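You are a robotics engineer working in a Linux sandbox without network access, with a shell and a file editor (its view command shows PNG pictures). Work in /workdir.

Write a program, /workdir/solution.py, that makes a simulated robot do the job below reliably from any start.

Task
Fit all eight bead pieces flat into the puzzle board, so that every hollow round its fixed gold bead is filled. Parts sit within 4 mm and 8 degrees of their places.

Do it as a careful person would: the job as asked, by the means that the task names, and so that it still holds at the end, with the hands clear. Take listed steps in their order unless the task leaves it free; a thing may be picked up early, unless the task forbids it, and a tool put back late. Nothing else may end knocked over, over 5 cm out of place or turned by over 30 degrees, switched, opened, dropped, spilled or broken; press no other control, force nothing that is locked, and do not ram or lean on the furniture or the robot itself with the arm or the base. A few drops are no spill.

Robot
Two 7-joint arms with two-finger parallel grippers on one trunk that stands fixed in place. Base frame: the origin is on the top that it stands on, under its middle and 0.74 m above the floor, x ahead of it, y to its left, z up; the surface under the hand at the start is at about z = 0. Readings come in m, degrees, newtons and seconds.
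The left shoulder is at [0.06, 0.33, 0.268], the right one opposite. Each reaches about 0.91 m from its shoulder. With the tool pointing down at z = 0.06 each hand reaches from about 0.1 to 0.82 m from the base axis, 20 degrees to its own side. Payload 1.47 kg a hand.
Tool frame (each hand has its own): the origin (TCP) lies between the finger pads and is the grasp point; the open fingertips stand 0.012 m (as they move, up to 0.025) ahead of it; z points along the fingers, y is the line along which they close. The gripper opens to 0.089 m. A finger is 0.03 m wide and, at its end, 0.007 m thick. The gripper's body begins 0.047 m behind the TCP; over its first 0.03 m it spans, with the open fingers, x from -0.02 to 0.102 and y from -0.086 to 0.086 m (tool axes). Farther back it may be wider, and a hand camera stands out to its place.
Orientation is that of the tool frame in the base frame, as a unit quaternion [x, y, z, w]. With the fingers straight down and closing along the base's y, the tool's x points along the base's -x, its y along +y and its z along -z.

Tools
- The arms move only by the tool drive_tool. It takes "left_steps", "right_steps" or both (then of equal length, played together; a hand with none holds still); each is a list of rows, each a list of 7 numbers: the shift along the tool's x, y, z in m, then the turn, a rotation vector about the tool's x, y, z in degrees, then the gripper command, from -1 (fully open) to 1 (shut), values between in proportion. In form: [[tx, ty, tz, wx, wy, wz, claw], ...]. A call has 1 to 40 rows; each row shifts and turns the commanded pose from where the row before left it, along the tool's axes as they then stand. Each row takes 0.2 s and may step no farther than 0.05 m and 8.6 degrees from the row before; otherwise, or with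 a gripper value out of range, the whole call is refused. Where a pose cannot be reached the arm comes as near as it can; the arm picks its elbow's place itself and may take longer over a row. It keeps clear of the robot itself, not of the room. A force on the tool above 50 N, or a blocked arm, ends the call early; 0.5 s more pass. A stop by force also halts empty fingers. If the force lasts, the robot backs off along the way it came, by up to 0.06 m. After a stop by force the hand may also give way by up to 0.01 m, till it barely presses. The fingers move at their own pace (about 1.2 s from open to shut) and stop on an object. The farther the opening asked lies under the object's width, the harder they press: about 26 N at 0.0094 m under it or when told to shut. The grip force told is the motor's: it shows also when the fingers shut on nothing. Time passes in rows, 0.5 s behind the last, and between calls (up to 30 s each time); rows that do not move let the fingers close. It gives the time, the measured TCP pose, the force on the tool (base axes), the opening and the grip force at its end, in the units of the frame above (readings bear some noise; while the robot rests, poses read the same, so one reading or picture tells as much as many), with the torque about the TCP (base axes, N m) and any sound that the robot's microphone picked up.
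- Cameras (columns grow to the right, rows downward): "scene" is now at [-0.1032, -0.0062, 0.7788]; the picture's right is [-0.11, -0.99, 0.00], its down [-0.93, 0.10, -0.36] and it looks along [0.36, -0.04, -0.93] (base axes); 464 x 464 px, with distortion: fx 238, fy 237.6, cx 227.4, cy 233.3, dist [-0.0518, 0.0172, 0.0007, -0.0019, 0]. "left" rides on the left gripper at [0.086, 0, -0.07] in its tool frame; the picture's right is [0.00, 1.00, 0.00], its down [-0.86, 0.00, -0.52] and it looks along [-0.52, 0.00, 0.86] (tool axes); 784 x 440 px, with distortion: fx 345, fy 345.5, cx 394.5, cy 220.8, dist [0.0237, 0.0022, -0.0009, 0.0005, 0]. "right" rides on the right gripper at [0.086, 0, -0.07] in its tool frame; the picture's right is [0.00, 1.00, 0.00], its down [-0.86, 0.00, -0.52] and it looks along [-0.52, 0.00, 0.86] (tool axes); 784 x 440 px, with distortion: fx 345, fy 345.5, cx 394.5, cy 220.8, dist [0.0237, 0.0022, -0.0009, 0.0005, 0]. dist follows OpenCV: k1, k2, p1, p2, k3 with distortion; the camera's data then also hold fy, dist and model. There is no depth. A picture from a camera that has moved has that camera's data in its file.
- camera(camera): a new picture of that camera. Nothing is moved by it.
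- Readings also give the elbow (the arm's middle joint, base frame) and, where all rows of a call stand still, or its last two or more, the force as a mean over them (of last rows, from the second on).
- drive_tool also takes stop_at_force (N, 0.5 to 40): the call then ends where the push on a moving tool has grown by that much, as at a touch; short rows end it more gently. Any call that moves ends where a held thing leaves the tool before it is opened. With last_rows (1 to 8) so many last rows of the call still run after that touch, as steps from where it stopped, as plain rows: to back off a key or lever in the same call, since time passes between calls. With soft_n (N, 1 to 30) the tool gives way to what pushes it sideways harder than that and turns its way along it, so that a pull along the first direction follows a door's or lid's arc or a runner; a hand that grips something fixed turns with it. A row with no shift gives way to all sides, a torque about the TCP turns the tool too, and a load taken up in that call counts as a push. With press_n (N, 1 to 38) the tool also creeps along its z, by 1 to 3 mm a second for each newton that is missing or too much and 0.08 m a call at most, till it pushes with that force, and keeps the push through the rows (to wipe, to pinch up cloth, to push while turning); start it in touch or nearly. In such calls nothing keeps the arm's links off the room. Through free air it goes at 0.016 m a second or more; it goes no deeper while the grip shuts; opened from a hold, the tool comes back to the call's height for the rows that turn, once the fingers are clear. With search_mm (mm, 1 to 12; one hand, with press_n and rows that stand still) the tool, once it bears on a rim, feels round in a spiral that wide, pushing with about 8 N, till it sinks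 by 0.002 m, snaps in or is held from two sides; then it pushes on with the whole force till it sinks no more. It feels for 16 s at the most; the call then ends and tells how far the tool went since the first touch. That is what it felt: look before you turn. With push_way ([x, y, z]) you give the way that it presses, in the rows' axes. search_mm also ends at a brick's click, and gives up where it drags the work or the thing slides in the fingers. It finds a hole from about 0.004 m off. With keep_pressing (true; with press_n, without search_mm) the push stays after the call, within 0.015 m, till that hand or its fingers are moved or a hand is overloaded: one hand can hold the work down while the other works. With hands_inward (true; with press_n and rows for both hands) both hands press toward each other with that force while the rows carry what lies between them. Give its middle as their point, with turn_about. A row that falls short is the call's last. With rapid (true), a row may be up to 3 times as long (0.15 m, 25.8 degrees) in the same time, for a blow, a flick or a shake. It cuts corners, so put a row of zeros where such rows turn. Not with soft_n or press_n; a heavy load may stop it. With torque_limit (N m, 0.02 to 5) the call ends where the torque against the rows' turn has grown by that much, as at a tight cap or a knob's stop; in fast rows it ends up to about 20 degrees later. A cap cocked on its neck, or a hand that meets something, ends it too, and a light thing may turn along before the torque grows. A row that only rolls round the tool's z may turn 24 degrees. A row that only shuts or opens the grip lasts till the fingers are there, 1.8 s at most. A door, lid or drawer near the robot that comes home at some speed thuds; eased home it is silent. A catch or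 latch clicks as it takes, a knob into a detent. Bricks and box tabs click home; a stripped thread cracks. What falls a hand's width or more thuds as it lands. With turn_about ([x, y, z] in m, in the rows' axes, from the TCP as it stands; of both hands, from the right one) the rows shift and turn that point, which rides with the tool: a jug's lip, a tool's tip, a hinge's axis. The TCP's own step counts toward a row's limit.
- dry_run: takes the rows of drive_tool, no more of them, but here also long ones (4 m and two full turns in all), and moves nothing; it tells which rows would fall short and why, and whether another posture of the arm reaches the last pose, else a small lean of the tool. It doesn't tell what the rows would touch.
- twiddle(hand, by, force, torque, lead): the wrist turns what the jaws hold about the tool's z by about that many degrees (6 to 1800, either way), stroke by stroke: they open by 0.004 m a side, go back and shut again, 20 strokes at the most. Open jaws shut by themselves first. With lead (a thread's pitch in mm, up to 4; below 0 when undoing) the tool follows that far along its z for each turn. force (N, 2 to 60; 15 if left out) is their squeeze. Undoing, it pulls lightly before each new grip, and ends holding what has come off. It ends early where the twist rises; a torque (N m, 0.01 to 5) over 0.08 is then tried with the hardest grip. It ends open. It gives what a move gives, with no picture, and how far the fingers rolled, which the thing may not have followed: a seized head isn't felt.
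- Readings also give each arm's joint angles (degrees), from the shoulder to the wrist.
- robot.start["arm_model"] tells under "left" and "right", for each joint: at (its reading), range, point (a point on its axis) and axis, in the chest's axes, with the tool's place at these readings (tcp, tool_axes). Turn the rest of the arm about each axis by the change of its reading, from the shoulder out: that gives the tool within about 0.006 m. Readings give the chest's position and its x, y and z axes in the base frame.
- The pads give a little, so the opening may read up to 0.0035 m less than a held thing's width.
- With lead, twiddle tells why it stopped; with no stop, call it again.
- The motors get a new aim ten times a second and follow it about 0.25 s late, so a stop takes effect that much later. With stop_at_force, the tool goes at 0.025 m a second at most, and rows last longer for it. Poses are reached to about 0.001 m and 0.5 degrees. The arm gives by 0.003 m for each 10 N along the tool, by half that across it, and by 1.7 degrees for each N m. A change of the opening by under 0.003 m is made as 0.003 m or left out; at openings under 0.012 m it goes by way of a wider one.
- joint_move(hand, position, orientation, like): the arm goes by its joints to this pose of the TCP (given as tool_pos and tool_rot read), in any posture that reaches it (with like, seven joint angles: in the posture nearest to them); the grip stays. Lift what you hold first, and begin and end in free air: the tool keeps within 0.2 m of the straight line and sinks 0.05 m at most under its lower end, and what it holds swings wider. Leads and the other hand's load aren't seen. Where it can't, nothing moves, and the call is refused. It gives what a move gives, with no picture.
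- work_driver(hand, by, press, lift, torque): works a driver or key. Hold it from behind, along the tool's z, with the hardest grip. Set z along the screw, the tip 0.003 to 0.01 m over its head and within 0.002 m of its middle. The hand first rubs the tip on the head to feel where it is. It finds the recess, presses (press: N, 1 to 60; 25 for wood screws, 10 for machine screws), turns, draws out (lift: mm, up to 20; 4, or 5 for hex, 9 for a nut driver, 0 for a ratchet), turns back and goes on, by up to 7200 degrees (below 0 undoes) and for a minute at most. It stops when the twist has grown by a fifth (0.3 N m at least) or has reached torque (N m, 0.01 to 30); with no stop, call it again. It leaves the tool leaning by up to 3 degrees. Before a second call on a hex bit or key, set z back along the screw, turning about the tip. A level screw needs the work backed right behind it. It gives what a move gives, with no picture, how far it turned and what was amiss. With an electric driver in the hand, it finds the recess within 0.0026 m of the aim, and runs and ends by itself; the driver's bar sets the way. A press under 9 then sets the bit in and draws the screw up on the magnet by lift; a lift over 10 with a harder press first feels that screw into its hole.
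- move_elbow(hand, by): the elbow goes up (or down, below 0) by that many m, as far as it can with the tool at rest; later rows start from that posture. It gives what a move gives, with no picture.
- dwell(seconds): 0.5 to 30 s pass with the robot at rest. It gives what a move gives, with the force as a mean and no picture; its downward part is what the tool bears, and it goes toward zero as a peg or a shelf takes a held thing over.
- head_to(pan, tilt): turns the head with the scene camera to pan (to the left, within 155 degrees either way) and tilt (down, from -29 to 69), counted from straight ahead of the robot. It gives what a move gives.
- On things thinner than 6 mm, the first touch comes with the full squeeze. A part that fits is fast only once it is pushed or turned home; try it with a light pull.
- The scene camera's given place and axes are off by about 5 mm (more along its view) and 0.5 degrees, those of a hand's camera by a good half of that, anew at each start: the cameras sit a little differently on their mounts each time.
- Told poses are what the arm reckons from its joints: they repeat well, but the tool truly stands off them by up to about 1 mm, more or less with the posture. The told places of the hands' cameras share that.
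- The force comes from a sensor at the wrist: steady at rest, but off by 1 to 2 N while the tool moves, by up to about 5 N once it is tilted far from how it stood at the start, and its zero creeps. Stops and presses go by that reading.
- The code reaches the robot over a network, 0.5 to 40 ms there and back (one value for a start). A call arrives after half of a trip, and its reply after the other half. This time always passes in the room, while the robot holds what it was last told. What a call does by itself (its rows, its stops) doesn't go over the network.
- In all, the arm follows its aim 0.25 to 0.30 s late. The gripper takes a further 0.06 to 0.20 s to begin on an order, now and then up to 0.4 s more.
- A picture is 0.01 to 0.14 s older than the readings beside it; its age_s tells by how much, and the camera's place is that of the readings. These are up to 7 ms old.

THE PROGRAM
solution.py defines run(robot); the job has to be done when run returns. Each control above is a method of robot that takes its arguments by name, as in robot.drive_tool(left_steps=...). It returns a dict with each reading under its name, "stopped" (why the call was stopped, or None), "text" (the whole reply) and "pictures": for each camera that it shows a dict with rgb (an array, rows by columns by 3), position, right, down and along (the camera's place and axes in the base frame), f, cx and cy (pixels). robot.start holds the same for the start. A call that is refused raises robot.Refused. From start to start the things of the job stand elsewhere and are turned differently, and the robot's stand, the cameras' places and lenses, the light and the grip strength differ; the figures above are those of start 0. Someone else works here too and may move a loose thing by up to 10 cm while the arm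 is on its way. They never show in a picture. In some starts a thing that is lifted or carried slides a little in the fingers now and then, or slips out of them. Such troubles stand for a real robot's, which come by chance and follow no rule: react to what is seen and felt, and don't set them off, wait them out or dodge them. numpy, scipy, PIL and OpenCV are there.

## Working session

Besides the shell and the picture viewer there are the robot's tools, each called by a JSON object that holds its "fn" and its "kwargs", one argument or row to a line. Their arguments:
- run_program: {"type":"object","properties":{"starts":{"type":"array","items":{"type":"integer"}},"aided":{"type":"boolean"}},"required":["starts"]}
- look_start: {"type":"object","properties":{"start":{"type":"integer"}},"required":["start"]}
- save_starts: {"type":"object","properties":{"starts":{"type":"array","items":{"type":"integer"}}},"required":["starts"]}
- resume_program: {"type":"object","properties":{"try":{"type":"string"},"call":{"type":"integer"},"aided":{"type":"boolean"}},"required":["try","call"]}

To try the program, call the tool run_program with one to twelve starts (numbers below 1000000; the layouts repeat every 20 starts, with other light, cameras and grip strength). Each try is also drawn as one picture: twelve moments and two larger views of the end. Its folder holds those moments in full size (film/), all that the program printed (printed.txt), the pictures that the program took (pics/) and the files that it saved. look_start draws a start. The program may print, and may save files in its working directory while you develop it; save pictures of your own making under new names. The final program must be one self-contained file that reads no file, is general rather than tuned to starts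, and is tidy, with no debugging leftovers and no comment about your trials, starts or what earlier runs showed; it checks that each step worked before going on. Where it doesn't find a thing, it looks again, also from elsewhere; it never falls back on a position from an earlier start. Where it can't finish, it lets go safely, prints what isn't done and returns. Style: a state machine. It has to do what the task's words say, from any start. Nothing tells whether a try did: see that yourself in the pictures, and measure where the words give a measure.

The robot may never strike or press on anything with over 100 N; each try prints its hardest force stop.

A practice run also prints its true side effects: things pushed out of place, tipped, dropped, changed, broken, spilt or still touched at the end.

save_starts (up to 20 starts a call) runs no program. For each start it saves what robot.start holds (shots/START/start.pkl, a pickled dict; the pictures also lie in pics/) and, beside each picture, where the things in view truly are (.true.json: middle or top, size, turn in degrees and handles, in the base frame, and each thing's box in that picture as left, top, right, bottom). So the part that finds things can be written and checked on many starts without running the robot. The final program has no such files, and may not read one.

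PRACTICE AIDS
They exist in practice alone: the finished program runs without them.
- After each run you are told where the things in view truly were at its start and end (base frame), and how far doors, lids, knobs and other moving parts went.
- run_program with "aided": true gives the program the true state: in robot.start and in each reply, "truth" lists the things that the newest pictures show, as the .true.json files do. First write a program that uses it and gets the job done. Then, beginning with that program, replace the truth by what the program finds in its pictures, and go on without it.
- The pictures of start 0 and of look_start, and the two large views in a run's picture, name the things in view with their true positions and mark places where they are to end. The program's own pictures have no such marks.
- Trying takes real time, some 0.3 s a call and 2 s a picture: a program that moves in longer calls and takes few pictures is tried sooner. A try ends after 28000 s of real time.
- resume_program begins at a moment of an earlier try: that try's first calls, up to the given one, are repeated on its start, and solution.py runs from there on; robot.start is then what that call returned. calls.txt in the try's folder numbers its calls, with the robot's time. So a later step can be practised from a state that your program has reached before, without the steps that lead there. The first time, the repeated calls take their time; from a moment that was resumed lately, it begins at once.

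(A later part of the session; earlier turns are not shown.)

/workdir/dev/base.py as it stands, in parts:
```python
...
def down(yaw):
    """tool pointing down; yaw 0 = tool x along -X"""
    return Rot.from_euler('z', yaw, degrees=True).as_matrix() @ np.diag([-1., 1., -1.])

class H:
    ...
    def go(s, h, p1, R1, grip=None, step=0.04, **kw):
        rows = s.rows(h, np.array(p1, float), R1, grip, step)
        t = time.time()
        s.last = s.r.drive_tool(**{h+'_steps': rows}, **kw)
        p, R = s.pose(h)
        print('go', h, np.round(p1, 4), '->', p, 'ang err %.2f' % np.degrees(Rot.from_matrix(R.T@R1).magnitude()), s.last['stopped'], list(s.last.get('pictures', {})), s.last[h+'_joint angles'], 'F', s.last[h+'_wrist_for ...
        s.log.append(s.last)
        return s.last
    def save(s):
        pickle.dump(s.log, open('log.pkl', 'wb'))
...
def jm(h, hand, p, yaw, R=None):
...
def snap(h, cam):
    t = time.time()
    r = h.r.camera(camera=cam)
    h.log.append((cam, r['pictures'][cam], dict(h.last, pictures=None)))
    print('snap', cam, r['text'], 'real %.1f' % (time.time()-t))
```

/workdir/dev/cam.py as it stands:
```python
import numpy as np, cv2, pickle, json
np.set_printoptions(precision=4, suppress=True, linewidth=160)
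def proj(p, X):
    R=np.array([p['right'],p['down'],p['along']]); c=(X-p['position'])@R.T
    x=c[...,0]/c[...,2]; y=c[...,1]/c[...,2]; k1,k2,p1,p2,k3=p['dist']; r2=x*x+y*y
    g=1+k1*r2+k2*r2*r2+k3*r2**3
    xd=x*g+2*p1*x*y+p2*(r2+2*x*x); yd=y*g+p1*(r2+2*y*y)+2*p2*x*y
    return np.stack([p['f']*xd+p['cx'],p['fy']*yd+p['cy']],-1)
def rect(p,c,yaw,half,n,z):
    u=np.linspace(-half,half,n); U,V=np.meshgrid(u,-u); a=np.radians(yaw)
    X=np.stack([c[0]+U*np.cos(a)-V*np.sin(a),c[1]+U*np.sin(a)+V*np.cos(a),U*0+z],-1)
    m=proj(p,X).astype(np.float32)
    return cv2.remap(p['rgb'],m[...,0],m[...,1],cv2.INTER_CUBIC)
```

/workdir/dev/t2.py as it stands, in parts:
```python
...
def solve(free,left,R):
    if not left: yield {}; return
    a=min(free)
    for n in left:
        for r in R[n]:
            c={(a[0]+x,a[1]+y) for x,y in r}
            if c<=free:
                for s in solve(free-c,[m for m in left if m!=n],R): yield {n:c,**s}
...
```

{"fn": "run_program", "kwargs": {
  "starts": [8],
  "aided": true
}}

```text
start 8: the program ran to its end; ended at 85 s after 72 calls; force stops 0; side effects: none; picture: runs/005_start8/film.png
truly, at the start (base frame, m): puzzle board middle [0.467, 0.045, 0.015], turned -124.0 degrees; bead puzzle piece middle [0.188, 0.06, 0.01], turned -117.0 degrees; bead puzzle piece middle [0.269, 0.255, 0.01], turned 86.0 degrees; bead puzzle piece middle [0.294, -0.141, 0.01], turned 27.0 degrees; bead puzzle piece middle [0.415, 0.308, 0.01], turned -162.0 degrees; bead puzzle piece middle [0.289, 0.094, 0.01], turned -115.0 degrees; bead puzzle piece middle [0.204, -0.07, 0.01], turned 166.0 degrees; bead puzzle piece middle [0.288, -0.333, 0.01], turned 124.0 degrees; bead puzzle piece middle [0.202, 0.145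, 0.01], turned 172.0 degrees
truly, at the end (base frame, m): puzzle board middle [0.467, 0.045, 0.015], turned -124.0 degrees; bead puzzle piece middle [0.188, 0.06, 0.01], turned -117.0 degrees; bead puzzle piece middle [0.269, 0.255, 0.01], turned 86.0 degrees; bead puzzle piece middle [0.294, -0.141, 0.01], turned 27.0 degrees; bead puzzle piece middle [0.415, 0.308, 0.01], turned -162.0 degrees; bead puzzle piece middle [0.289, 0.094, 0.01], turned -115.0 degrees; bead puzzle piece middle [0.204, -0.07, 0.01], turned 166.0 degrees; bead puzzle piece middle [0.288, -0.333, 0.01], turned 124.0 degrees; bead puzzle piece middle [0.202, 0.145, 0.01], turned 172.0 degrees
n the row's line, as far along as the tool got 66.2
raw [0, 0, 0, 0, 0, 0, 0.3] 3 {} [0.3304, 0.1698, 0.0249] [-0.706, 0.708, 0.0, 0.0] F [0.0, 0.3, 0.4] gap 0.0307 0.1 None 67.4
raw [0, 0, -0.001, 0, 0, 0, 0.3] 1 {} [0.3305, 0.1699, 0.0259] [-0.706, 0.708, -0.001, 0.001] F [-0.1, 0.0, 0.1] gap 0.0307 0.1 None 68.2
raw [0, 0, -0.01, 0, 0, 0, 0.3] 1 {} [0.3301, 0.17, 0.0359] [-0.706, 0.708, 0.0, 0.0] F [0.5, 0.0, 0.1] gap 0.0307 0.1 None 69.0
go left [0.33  0.17  0.035] -> [0.3305 0.1697 0.035 ] ang err 0.16 None [] [30.3, -4.5, 0.4, 160.8, 0.1, 23.6, -59.5] F [0.1, 0.1, -0.1] gap 0.0307 0.0 t 69.8 real 0.5
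raw [0, 0, 0, 0, 0, 0, 0.55] 1 {} [0.3304, 0.1697, 0.0349] [0.71, -0.705, 0.0, 0.0] F [0.2, -0.2, -0.2] gap 0.0199 0.0 None 71.0
snap left taken real 0.6
raw [0, 0, 0.001, 0, 0, 0, 0.55] 30 {'stop_at_force': 3} [0.3307, 0.1698, 0.0253] [0.71, -0.705, 0.0, 0.0] F [0.2, 0.2, 0.6] gap 0.0199 0.3 stopped in row 12 (left hand): the force on the tool changed by as much as was asked; the commanded pose now lies on the row's line, as far along as the tool got 73.9
raw [0, 0, 0, 0, 0, 0, 0.55] 3 {} [0.3308, 0.1697, 0.0253] [0.71, -0.705, 0.0, 0.0] F [0.2, 0.3, 0.3] gap 0.0199 0.0 None 75.1
raw [0, 0, -0.001, 0, 0, 0, 0.55] 1 {} [0.3298, 0.1697, 0.0263] [0.71, -0.705, 0.001, -0.001] F [0.4, 0.1, 0.3] gap 0.0199 0.0 None 75.9
raw [0, 0, -0.01, 0, 0, 0, 0.55] 1 {} [0.3305, 0.1699, 0.0367] [0.71, -0.705, 0.001, -0.001] F [-0.1, 0.2, 0.6] gap 0.0199 0.0 None 76.7
go left [0.33  0.17  0.035] -> [0.3303 0.1699 0.0343] ang err 0.14 None [] [30.2, -4.4, 0.5, 160.8, 0.1, 23.4, -59.5] F [0.0, 0.1, -0.2] gap 0.0199 0.1 t 77.5 real 0.6
raw [0, 0, 0, 0, 0, 0, 1] 1 {} [0.3294, 0.1697, 0.0342] [-0.706, 0.708, 0.002, -0.003] F [0.0, 0.2, 0.0] gap 0.0 16.7 None 78.7
snap left taken real 0.6
raw [0, 0, 0.001, 0, 0, 0, 1] 30 {'stop_at_force': 3} [0.3297, 0.1696, 0.0243] [-0.706, 0.708, 0.003, -0.003] F [0.0, 0.1, 0.5] gap 0.0 16.0 stopped in row 12 (left hand): the force on the tool changed by as much as was asked; the commanded pose now lies on the row's line, as far along as the tool got 81.8
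raw [0, 0, 0, 0, 0, 0, 1] 3 {} [0.3297, 0.1696, 0.0243] [-0.706, 0.708, 0.003, -0.002] F [0.0, 0.1, 0.3] gap 0.0 16.1 None 83.0
raw [0, 0, -0.001, 0, 0, 0, 1] 1 {} [0.3299, 0.1695, 0.0255] [-0.706, 0.708, 0.002, -0.003] F [0.1, -0.1, 0.5] gap 0.0 16.3 None 83.8
raw [0, 0, -0.01, 0, 0, 0, 1] 1 {} [0.3293, 0.1699, 0.0354] [-0.706, 0.708, 0.002, -0.003] F [-0.1, 0.1, 0.0] gap 0.0 15.9 None 84.5
```

```bash
cd /workdir; cat runs/005*/printed.txt | grep -v '^snap' | grep -v '^go' | cut -c1-230 | sed 's/\[0, 0, 0, 0, 0, 0,/[z/; s/, 0, 0, 0,/,/; s/None//'
```

```text
jm right [ 0.3  -0.45  0.32] 0 -> [ 0.3003 -0.4503  0.3195] ang 0.20 [-27. -42.   0. 137.   0.  85. 153.] [-28.3, -41.8, 1.2, 137.2, 0.7, 84.5, 152.4]  6.6 real 5.5
jm left [0.33 0.17 0.1 ] 90 -> [0.33   0.1697 0.1   ] ang 0.30 [ 31. -18.   0. 158.   0.  39. -59.] [30.8, -17.5, 0.0, 158.3, -0.2, 39.4, -58.8]  9.1 real 2.0
raw [z -1] 1 {} [0.3299, 0.1698, 0.0999] [0.708, -0.706, -0.002, -0.001] F [-0.1, 0.0, -0.1] gap 0.0888 0.1  9.9
raw [z -1] 1 {} [0.33, 0.1697, 0.0999] [0.708, -0.706, -0.002, -0.001] F [0.0, -0.1, 0.0] gap 0.0888 0.0  10.7
raw [0.0005, 0, 0, -1] 1 {} [0.3299, 0.1697, 0.0999] [0.708, -0.706, -0.002, -0.001] F [-0.2, -0.2, -0.2] gap 0.0888 0.1  11.5
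raw [0.0005, 0, 0, -1] 1 {} [0.3298, 0.1688, 0.1001] [0.708, -0.706, -0.002, -0.001] F [0.0, 0.2, 0.2] gap 0.0888 0.1  12.3
raw [0.0005, 0, 0, -1] 1 {} [0.3298, 0.1689, 0.1001] [0.708, -0.706, -0.002, -0.001] F [-0.2, 0.3, -0.1] gap 0.0888 0.0  13.1
raw [0.0005, 0, 0, -1] 1 {} [0.3297, 0.1679, 0.0999] [0.708, -0.706, -0.002, -0.001] F [0.0, 0.2, 0.1] gap 0.0888 0.1  13.9
raw [0.0005, 0, 0, -1] 1 {} [0.3297, 0.168, 0.0998] [0.708, -0.706, -0.002, -0.001] F [0.0, -0.1, -0.1] gap 0.0888 0.0  14.7
raw [-0.0005, 0, 0, -1] 1 {} [0.3297, 0.168, 0.0999] [0.708, -0.706, -0.002, -0.001] F [0.1, 0.0, -0.2] gap 0.0888 0.2  15.4
raw [-0.0005, 0, 0, -1] 1 {} [0.3297, 0.168, 0.0999] [0.708, -0.706, -0.002, -0.001] F [0.0, 0.2, -0.2] gap 0.0888 0.0  16.2
raw [-0.0005, 0, 0, -1] 1 {} [0.3299, 0.1689, 0.0999] [0.708, -0.706, -0.002, -0.001] F [-0.1, -0.1, -0.1] gap 0.0888 0.1  17.0
raw [-0.0005, 0, 0, -1] 1 {} [0.3299, 0.1688, 0.0999] [0.708, -0.706, -0.002, -0.001] F [0.2, 0.0, 0.1] gap 0.0888 0.0  17.8
raw [-0.0005, 0, 0, -1] 1 {} [0.3298, 0.17, 0.1] [0.708, -0.706, -0.002, -0.001] F [0.1, 0.1, -0.2] gap 0.0888 0.0  18.6
raw [0, 0.0005, 0, -1] 1 {} [0.3298, 0.1699, 0.1] [0.708, -0.706, -0.002, -0.001] F [0.0, -0.1, -0.1] gap 0.0888 0.2  19.4
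raw [0, 0.0005, 0, -1] 1 {} [0.3289, 0.1697, 0.0999] [0.708, -0.706, -0.002, -0.001] F [0.2, 0.3, -0.2] gap 0.0888 0.1  20.2
raw [0, 0.0005, 0, -1] 1 {} [0.3289, 0.1697, 0.0999] [0.708, -0.706, -0.002, -0.001] F [0.0, -0.2, -0.3] gap 0.0888 0.0  21.0
raw [0, -0.0005, 0, -1] 1 {} [0.3289, 0.1697, 0.0999] [0.708, -0.706, -0.002, -0.001] F [0.4, -0.2, -0.1] gap 0.0888 0.1  21.8
raw [0, -0.0005, 0, -1] 1 {} [0.3289, 0.1697, 0.0999] [0.708, -0.706, -0.002, -0.001] F [0.2, -0.2, -0.1] gap 0.0888 0.1  22.6
raw [0, -0.0005, 0, -1] 1 {} [0.33, 0.17, 0.0996] [0.708, -0.706, -0.002, -0.001] F [0.1, 0.1, -0.1] gap 0.0888 0.0  23.4
raw [0, 0, 0.04, -1] 1 {} [0.3298, 0.1705, 0.0598] [0.708, -0.706, -0.003, -0.001] F [-0.1, 0.1, -0.6] gap 0.0888 0.1  24.2
raw [z -1] 1 {} [0.3299, 0.1704, 0.0601] [0.708, -0.706, -0.002, -0.001] F [0.1, 0.0, -0.3] gap 0.0888 0.0  25.0
raw [z -1] 1 {} [0.3299, 0.1704, 0.0601] [0.708, -0.706, -0.002, -0.001] F [-0.1, -0.1, -0.4] gap 0.0888 0.0  25.8
raw [z -1] 1 {} [0.3301, 0.1694, 0.0345] [-0.705, 0.71, -0.001, -0.003] F [0.1, 0.0, -0.3] gap 0.0888 0.1  27.4
raw [0, 0, 0.001, -1] 30 {'stop_at_force': 3} [0.3305, 0.1692, 0.0125] [-0.705, 0.71, -0.002, -0.002] F [-0.1, -0.1, 0.4] gap 0.0888 0.0 stopped in row 25 (left hand): the force on the tool changed by as much as was asked
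time_s: 32.9
left_tool_pos: [0.3305, 0.1692, 0.0125]
left_tool_rot: [-0.705, 0.71, -0.002, -0.002]
left_wrist_force: [-0.1, -0.1, 0.4]
left_torque: [0.02, 0.0, 0.01]
left_finger_gap: 0.0888
left_gripper_force: 0.0
left_joint angles: [30.9, 1.0, -0.2, 160.8, 1.0, 18.1, -60.5]
left_elbow: [0.109, 0.3011, 0.5598]
right_tool_pos: [0.3004, -0.4503, 0.3196]
right_tool_rot: [-0.002, 1.0, -0.001, 0.001]
right_wrist_force: [0.2, -0.2, -0.3]
right_torque: [0.02, 0.03, 0.0]
right_finger_gap: 0.0888
right_gripper_force: 0.1
right_joint angles: [-28.3, -41.8, 1.2, 137.2, 0.7, 84.5, 152.4]
right_elbow: [-0.0768, -0.2551, 0.521]
left joints allow a turn about the tool's z of: [110.0, -230.0]
chest position: [0.0, -0.0, 0.2681]
chest axes: [[1.0, 0.0, 0.0], [0.0, 1.0, 0.0], [0.0, 0.0, 1.0]]
head pan, tilt: [-0.8, 61.0]
stopped in row 25 (left hand): the force on the tool changed by as much as was asked; the commanded pose now lies on the row's line, as far along as the tool got
raw [z -1] 3 {} [0.3305, 0.1692, 0.0125] [-0.705, 0.71, -0.001, -0.003] F [0.3, -0.2, 0.1] gap 0.0888 0.2  34.1
raw [0, 0, -0.001, -1] 1 {} [0.3304, 0.1693, 0.0133] [-0.705, 0.71, -0.001, -0.003] F [0.0, 0.1, -0.1] gap 0.0888 0.1  34.9
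raw [0, 0, -0.01, -1] 1 {} [0.3298, 0.1694, 0.0237] [-0.705, 0.71, -0.002, -0.002] F [-0.1, 0.2, 0.0] gap 0.0888 0.0  35.7
raw [z -0.6] 1 {} [0.3304, 0.1698, 0.035] [0.708, -0.706, -0.001, -0.001] F [0.0, -0.1, -0.3] gap 0.0708 0.0  37.7
raw [0, 0, 0.001, -0.6] 30 {'stop_at_force': 3} [0.3303, 0.1697, 0.0185] [0.708, -0.706, -0.001, -0.001] F [0.1, 0.1, 0.2] gap 0.0708 0.4 stopped in row 19 (left hand): the force on the tool changed by as much as was aske
raw [z -0.6] 3 {} [0.3303, 0.1697, 0.0185] [0.708, -0.706, -0.001, -0.001] F [0.0, 0.0, 0.5] gap 0.0708 0.2  43.2
raw [0, 0, -0.001, -0.6] 1 {} [0.3304, 0.1697, 0.0196] [0.708, -0.706, -0.001, -0.001] F [-0.1, 0.0, 0.1] gap 0.0708 0.1  44.0
raw [0, 0, -0.01, -0.6] 1 {} [0.3299, 0.1701, 0.0295] [0.708, -0.706, -0.001, -0.001] F [0.2, 0.2, -0.2] gap 0.0708 0.0  44.8
raw [z -0.3] 1 {} [0.3304, 0.17, 0.035] [0.708, -0.706, -0.001, -0.001] F [0.1, 0.3, -0.1] gap 0.058 0.1  46.8
raw [0, 0, 0.001, -0.3] 30 {'stop_at_force': 3} [0.3307, 0.1697, 0.0217] [0.708, -0.706, -0.001, -0.001] F [0.0, -0.1, 0.5] gap 0.058 0.0 stopped in row 15 (left hand): the force on the tool changed by as much as was aske
raw [z -0.3] 3 {} [0.3307, 0.1697, 0.0217] [0.708, -0.706, -0.001, -0.001] F [0.1, 0.1, 0.2] gap 0.058 0.1  51.6
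raw [0, 0, -0.001, -0.3] 1 {} [0.3305, 0.1698, 0.0226] [0.708, -0.706, -0.001, -0.001] F [0.1, 0.0, 0.2] gap 0.058 0.1  52.4
raw [0, 0, -0.01, -0.3] 1 {} [0.3302, 0.1701, 0.0327] [0.708, -0.706, 0.0, -0.001] F [0.1, -0.3, -0.2] gap 0.058 0.0  53.2
raw [z 0] 1 {} [0.3304, 0.1699, 0.0345] [-0.706, 0.708, 0.0, 0.0] F [0.0, 0.2, -0.3] gap 0.0439 0.0  55.2
raw [0, 0, 0.001, 0] 30 {'stop_at_force': 3} [0.3297, 0.1697, 0.0238] [-0.706, 0.708, 0.0, 0.0] F [0.2, 0.0, 0.5] gap 0.0439 0.1 stopped in row 13 (left hand): the force on the tool changed by as much as was asked; the co
raw [z 0] 3 {} [0.3297, 0.1697, 0.0239] [-0.706, 0.708, 0.0, 0.0] F [0.2, 0.1, 0.8] gap 0.0439 0.1  59.6
raw [0, 0, -0.001, 0] 1 {} [0.3299, 0.1697, 0.025] [-0.706, 0.708, 0.0, 0.0] F [-0.1, 0.1, 0.0] gap 0.0439 0.0  60.4
raw [0, 0, -0.01, 0] 1 {} [0.3299, 0.1699, 0.0349] [-0.706, 0.708, -0.001, 0.0] F [0.0, 0.2, 0.1] gap 0.0439 0.0  61.2
raw [z 0.3] 1 {} [0.33, 0.1699, 0.0349] [-0.706, 0.708, 0.0, 0.0] F [0.3, 0.1, -0.4] gap 0.0307 0.0  63.2
raw [0, 0, 0.001, 0.3] 30 {'stop_at_force': 3} [0.3304, 0.1698, 0.0249] [-0.706, 0.708, 0.0, 0.0] F [0.0, 0.0, 0.4] gap 0.0307 0.0 stopped in row 12 (left hand): the force on the tool changed by as much as was asked; the 
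raw [z 0.3] 3 {} [0.3304, 0.1698, 0.0249] [-0.706, 0.708, 0.0, 0.0] F [0.0, 0.3, 0.4] gap 0.0307 0.1  67.4
raw [0, 0, -0.001, 0.3] 1 {} [0.3305, 0.1699, 0.0259] [-0.706, 0.708, -0.001, 0.001] F [-0.1, 0.0, 0.1] gap 0.0307 0.1  68.2
raw [0, 0, -0.01, 0.3] 1 {} [0.3301, 0.17, 0.0359] [-0.706, 0.708, 0.0, 0.0] F [0.5, 0.0, 0.1] gap 0.0307 0.1  69.0
raw [z 0.55] 1 {} [0.3304, 0.1697, 0.0349] [0.71, -0.705, 0.0, 0.0] F [0.2, -0.2, -0.2] gap 0.0199 0.0  71.0
raw [0, 0, 0.001, 0.55] 30 {'stop_at_force': 3} [0.3307, 0.1698, 0.0253] [0.71, -0.705, 0.0, 0.0] F [0.2, 0.2, 0.6] gap 0.0199 0.3 stopped in row 12 (left hand): the force on the tool changed by as much as was asked; the 
raw [z 0.55] 3 {} [0.3308, 0.1697, 0.0253] [0.71, -0.705, 0.0, 0.0] F [0.2, 0.3, 0.3] gap 0.0199 0.0  75.1
raw [0, 0, -0.001, 0.55] 1 {} [0.3298, 0.1697, 0.0263] [0.71, -0.705, 0.001, -0.001] F [0.4, 0.1, 0.3] gap 0.0199 0.0  75.9
raw [0, 0, -0.01, 0.55] 1 {} [0.3305, 0.1699, 0.0367] [0.71, -0.705, 0.001, -0.001] F [-0.1, 0.2, 0.6] gap 0.0199 0.0  76.7
raw [z 1] 1 {} [0.3294, 0.1697, 0.0342] [-0.706, 0.708, 0.002, -0.003] F [0.0, 0.2, 0.0] gap 0.0 16.7  78.7
raw [0, 0, 0.001, 1] 30 {'stop_at_force': 3} [0.3297, 0.1696, 0.0243] [-0.706, 0.708, 0.003, -0.003] F [0.0, 0.1, 0.5] gap 0.0 16.0 stopped in row 12 (left hand): the force on the tool changed by as much as was asked; the
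raw [z 1] 3 {} [0.3297, 0.1696, 0.0243] [-0.706, 0.708, 0.003, -0.002] F [0.0, 0.1, 0.3] gap 0.0 16.1  83.0
raw [0, 0, -0.001, 1] 1 {} [0.3299, 0.1695, 0.0255] [-0.706, 0.708, 0.002, -0.003] F [0.1, -0.1, 0.5] gap 0.0 16.3  83.8
raw [0, 0, -0.01, 1] 1 {} [0.3293, 0.1699, 0.0354] [-0.706, 0.708, 0.002, -0.003] F [-0.1, 0.1, 0.0] gap 0.0 15.9  84.5
```

```bash
cd /workdir/dev; cat >> cam.py <<'EOF'
def ray(p,uv):
    K=np.array([[p['f'],0,p['cx']],[0,p['fy'],p['cy']],[0,0,1.]])
    xy=cv2.undistortPoints(np.array(uv,float).reshape(-1,1,2),K,np.array(p['dist'],float)).reshape(-1,2)
    d=np.c_[xy,np.ones(len(xy))]@np.array([p['right'],p['down'],p['along']])
    return d/np.linalg.norm(d,axis=1,keepdims=True)
def tri(obs):
    A=np.zeros((3,3));b=np.zeros(3)
    for p,uv in obs:
        d=ray(p,[uv])[0];M=np.eye(3)-np.outer(d,d);A+=M;b+=M@p['position']
    return np.linalg.solve(A,b)
def onz(p,uv,z):
    d=ray(p,[uv])[0]; return p['position']+d*(z-p['position'][2])/d[2]
EOF
python3 -c "
from cam import *
L=[x for x in pickle.load(open('../runs/003_start8/log.pkl','rb')) if isinstance(x,tuple)]
sc=L[0][1]; a=L[7][1]; b=L[8][1]; pl=L[9][1]
print('bar front', tri([(sc,(224,303)),(a,(320,188)),(b,(393,215))]))
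print('bar back', tri([(a,(196,214)),(sc,(224,385))]))
print('base rim',onz(a,(275,103),0),onz(a,(318,122),0),onz(b,(393,145),0))
print('pole', tri([(a,(245,290)),(b,(394,290))]), tri([(b,(395,430)),(sc,(222,440))]))
# pillar vertical edges
for uv in [(253,100),(250,280),(385,100),(335,230)]: d=ray(pl,[uv])[0]; print(uv,np.degrees(np.arctan2(d[1],d[0])), onz(pl,uv,-0.74))
print(pl['position'])
im=np.hstack([cv2.resize(x[...,::-1],None,fx=1.5,fy=1.5) for x in (pickle.load(open('../shots/0/start.pkl','rb'))['pictures']['scene']['rgb'][:440,:200],pickle.load(open('../shots/12/start.pkl','rb'))['pictures']['left']['rgb'][:,384:],pickle.load(open('../shots/12/start.pkl','rb'))['pictures']['scene']['rgb'][:440,:200])])
cv2.imwrite('../viz/a.png',np.clip(im*1.5,0,255).astype(np.uint8))
"
```

```text
bar front [0.0737 0.0033 0.1042]
bar back [-0.1221  0.0092  0.0954]
base rim [0.0297 0.0334 0.    ] [ 0.0469 -0.017   0.    ] [ 0.0527  0.0019 -0.    ]
pole [-0.0217  0.0005  0.1905] [-0.1711  0.0031  0.3834]
(253, 100) 64.67582461090436 [ 5.5254 12.0336 -0.74  ]
(250, 280) 62.75555910090719 [ 0.5814  1.4644 -0.74  ]
(385, 100) 40.2516995951966 [12.1933 10.5174 -0.74  ]
(335, 230) 42.42738906118318 [ 1.786   1.8354 -0.74  ]
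[-0.1287  0.0854  0.8239]
```

View /workdir/viz/a.png

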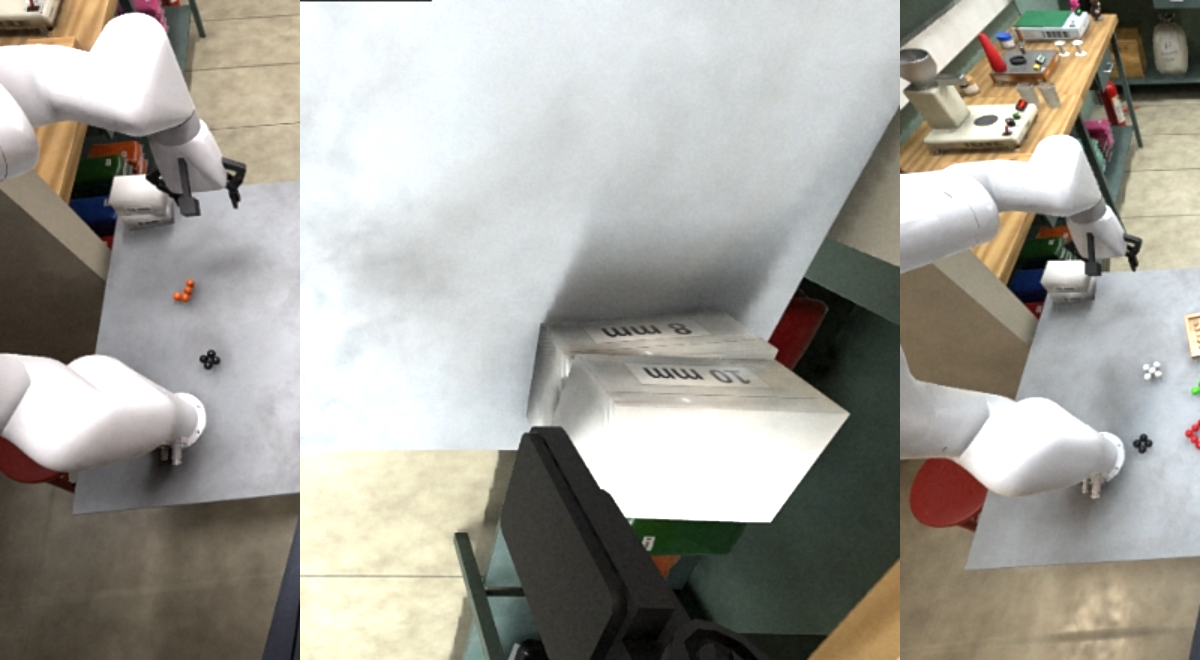

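```bash
cd /workdir/dev; python3 -c "
from cam import *
P=pickle.load(open('../shots/12/start.pkl','rb'))['pictures']
print(onz(P['left'],(727,160),-0.74))
for uv in [(27,175),(90,227),(5,175),(85,240)]: d=ray(P['scene'],[uv])[0]; print(np.degrees(np.arctan2(d[1],d[0])))
print(P['scene']['position'],P['left']['position'])
for uv in [(727,160),(750,110)]: d=ray(P['left'],[uv])[0]; print(np.degrees(np.arctan2(d[1],d[0])))
"
cat > e4.py <<'EOF'
def run(robot):
    h = H(robot)
    jm(h, 'right', [0.30, -0.45, 0.32], 0)
    jm(h, 'left', [0.36, 0.33, 0.25], 30)
    def view(eye, tgt):
        a = np.array(tgt)-eye; a /= np.linalg.norm(a); r = np.cross(a, [0,0,-1.]); r /= np.linalg.norm(r); d = np.cross(a, r)
        Rc = np.array([r, d, a]).T; C = np.array([[0,1,0],[-0.857,0,-0.516],[-0.516,0,0.857]]).T
        R = Rc @ C.T; p = np.array(eye) - R @ [0.086,0,-0.07]
        jm(h, 'right', p, np.degrees(np.arctan2(a[1],a[0])), R); snap(h, 'right')
    view([0.25,-0.25,0.4],[0.22,0.33,0.42])
    view([0.55,-0.05,0.4],[0.2,0.33,0.42])
    jm(h, 'left', [0.36, 0.33, 0.25], -90); h.grip['left']=0.2; h.go('left',[0.36,0.33,0.25],down(-90)); snap(h,'right')
    view([0.36,-0.05,0.35],[0.36,0.33,0.40])
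    h.save()
EOF
cat base.py e4.py > ../solution.py
```

```text
[ 0.7898  1.3192 -0.74  ]
49.575147859334166
48.812719757494676
52.418944530140166
52.89460899552757
[-0.0916 -0.0044  0.7856] [0.3758 0.2675 0.3145]
68.51267539554546
75.91480896501291
```

{"fn": "run_program", "kwargs": {
  "starts": [8],
  "aided": true
}}

```text
start 8: the program ran to its end; ended at 22 s after 11 calls; force stops 0; side effects: none; picture: runs/006_start8/film.png
truly, at the start (base frame, m): puzzle board middle [0.467, 0.045, 0.015], turned -124.0 degrees; bead puzzle piece middle [0.188, 0.06, 0.01], turned -117.0 degrees; bead puzzle piece middle [0.269, 0.255, 0.01], turned 86.0 degrees; bead puzzle piece middle [0.294, -0.141, 0.01], turned 27.0 degrees; bead puzzle piece middle [0.415, 0.308, 0.01], turned -162.0 degrees; bead puzzle piece middle [0.289, 0.094, 0.01], turned -115.0 degrees; bead puzzle piece middle [0.204, -0.07, 0.01], turned 166.0 degrees; bead puzzle piece middle [0.288, -0.333, 0.01], turned 124.0 degrees; bead puzzle piece middle [0.202, 0.145, 0.01], turned 172.0 degrees
truly, at the end (base frame, m): puzzle board middle [0.467, 0.045, 0.015], turned -124.0 degrees; bead puzzle piece middle [0.188, 0.06, 0.01], turned -117.0 degrees; bead puzzle piece middle [0.269, 0.255, 0.01], turned 86.0 degrees; bead puzzle piece middle [0.294, -0.141, 0.01], turned 27.0 degrees; bead puzzle piece middle [0.415, 0.308, 0.01], turned -162.0 degrees; bead puzzle piece middle [0.289, 0.094, 0.01], turned -115.0 degrees; bead puzzle piece middle [0.204, -0.07, 0.01], turned 166.0 degrees; bead puzzle piece middle [0.288, -0.333, 0.01], turned 124.0 degrees; bead puzzle piece middle [0.202, 0.145, 0.01], turned 172.0 degrees; stock box middle [0.695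, 0.536, 0.075], turned -92.0 degrees
jm right [ 0.3  -0.45  0.32] 0 -> [ 0.3003 -0.4503  0.3195] ang 0.20 [-27. -42.   0. 137.   0.  85. 153.] [-28.3, -41.8, 1.2, 137.2, 0.7, 84.5, 152.4] None 6.6 real 5.5
jm left [0.36 0.33 0.25] 30 -> [0.36   0.3297 0.2499] ang 0.37 [  -0.  -35.    0.  144.    0.   70. -150.] [2.0, -34.7, -1.6, 144.3, -1.1, 70.7, -148.7] None 8.4 real 1.4
jm right [ 0.2447 -0.1471  0.4412] 92.96093613416376 -> [ 0.2441 -0.1473  0.4416] ang 0.24 [ 45. -37.   0. 113.   0. 103. 132.] [15.5, -60.1, -13.2, 145.9, 49.3, 87.0, 95.5] None 10.3 real 1.3
snap right taken real 1.3
jm right [0.4803 0.0256 0.4416] 132.6467031338917 -> [0.4808 0.0255 0.4416] ang 0.33 [ 40.  25.   0.  48.   0. 107.  88.] [-2.9, 30.8, 32.5, 63.5, 44.1, 104.3, 81.4] None 12.9 real 2.1
snap right taken real 1.2
jm left [0.36 0.33 0.25] -90 -> [0.36   0.3295 0.2496] ang 0.00 [ -0. -35.   0. 144.   0.  70.  90.] [-2.1, -35.0, 1.8, 144.5, 1.1, 70.4, 89.0] None 18.4 real 4.3
go left [0.36 0.33 0.25] -> [0.3599 0.3307 0.2504] ang err 0.00 None [] [-2.1, -35.0, 1.6, 144.4, 1.0, 70.5, 88.9] F [0.0, 0.0, -0.1] gap 0.0352 0.1 t 20.0 real 1.4
snap right taken real 0.7
jm right [0.36   0.0486 0.4009] 90.0 -> [0.3596 0.0488 0.4011] ang 0.21 [ 52.   3.   0.  85.   0.  92. 142.] [75.4, -30.5, -31.3, 136.8, 60.4, 34.5, 89.7] None 22.3 real 2.0
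snap right taken real 0.8
```

```bash
cd /workdir/dev; cat > t3.py <<'EOF'
from cam import *
from scipy.spatial.transform import Rotation as Rot
L=[x for x in pickle.load(open('../runs/006_start8/log.pkl','rb')) if isinstance(x,tuple)]
def frames(sg,q):
    R=np.eye(3); t=np.array([0.06,0.33*sg,0.268]); out=[]
    offs=[(0,0,0),(0,0,0),(0,0,0.293),(0.0525,0,0),(-0.0776,0,0.3425),(0,0,0),(-0.076,0,0.097)]
    for i in range(7):
        t=t+R@offs[i]
        R=R@Rot.from_euler('y' if i%2 else 'z', q[i] if i%2 else -sg*q[i], degrees=True).as_matrix(); out.append((R,t))
    out.append((R@np.diag([-1,-1,1.]),t+R@[0,0,0.1498]))
    return out
CAPS=[(0,(0,0,-0.26),(0,0,-0.06),0.055),(0,(0,-0.055,0),(0,0.055,0),0.06),(1,(0,0,0.05),(0,0,0.2),0.06),(2,(0.0525,-0.04,0),(0.0525,0.04,0),0.06),(2,(0,0,-0.1),(0.0525,0,0),0.06),
(3,(0,0,0),(-0.0776,0,0.1),0.06),(3,(-0.0776,0,0.1),(-0.0776,0,0.22),0.05),(4,(0,-0.03,-0.1),(0,-0.03,0),0.05),(5,(0,0,0),(-0.076,0,0),0.05),(7,(0,0,-0.24),(0,0,-0.1),0.045),(7,(0.086,0,-0.075),(0,0,-0.16),0.022)]
ims=[]
for cam,p,r in L:
    im=np.clip(p['rgb'][...,::-1]*1.3,0,255).astype(np.uint8).copy(); F=frames(1,r['left_joint angles'])
    for k,a,b,rad in CAPS:
        for s in np.linspace(0,1,3):
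            c=F[k][1]+F[k][0]@(np.array(a)*(1-s)+np.array(b)*s); d=c-p['position']; D=np.linalg.norm(d); d/=D
            u=np.cross(d,[0,0,1.]);u/=np.linalg.norm(u);v=np.cross(d,u);th=np.linspace(0,2*np.pi,30)[:,None]
            uv=proj(p,c+(u*np.cos(th)+v*np.sin(th))*rad/np.sqrt(1-(rad/D)**2))
            cv2.polylines(im,[uv.round().astype(np.int32)],True,(0,255,0),1)
    ims.append(im[::-1,::-1])
cv2.imwrite('../viz/a.png',np.vstack([np.hstack(ims[:2]),np.hstack(ims[2:])]))
EOF
python3 t3.py
```

```text
(no output)
```

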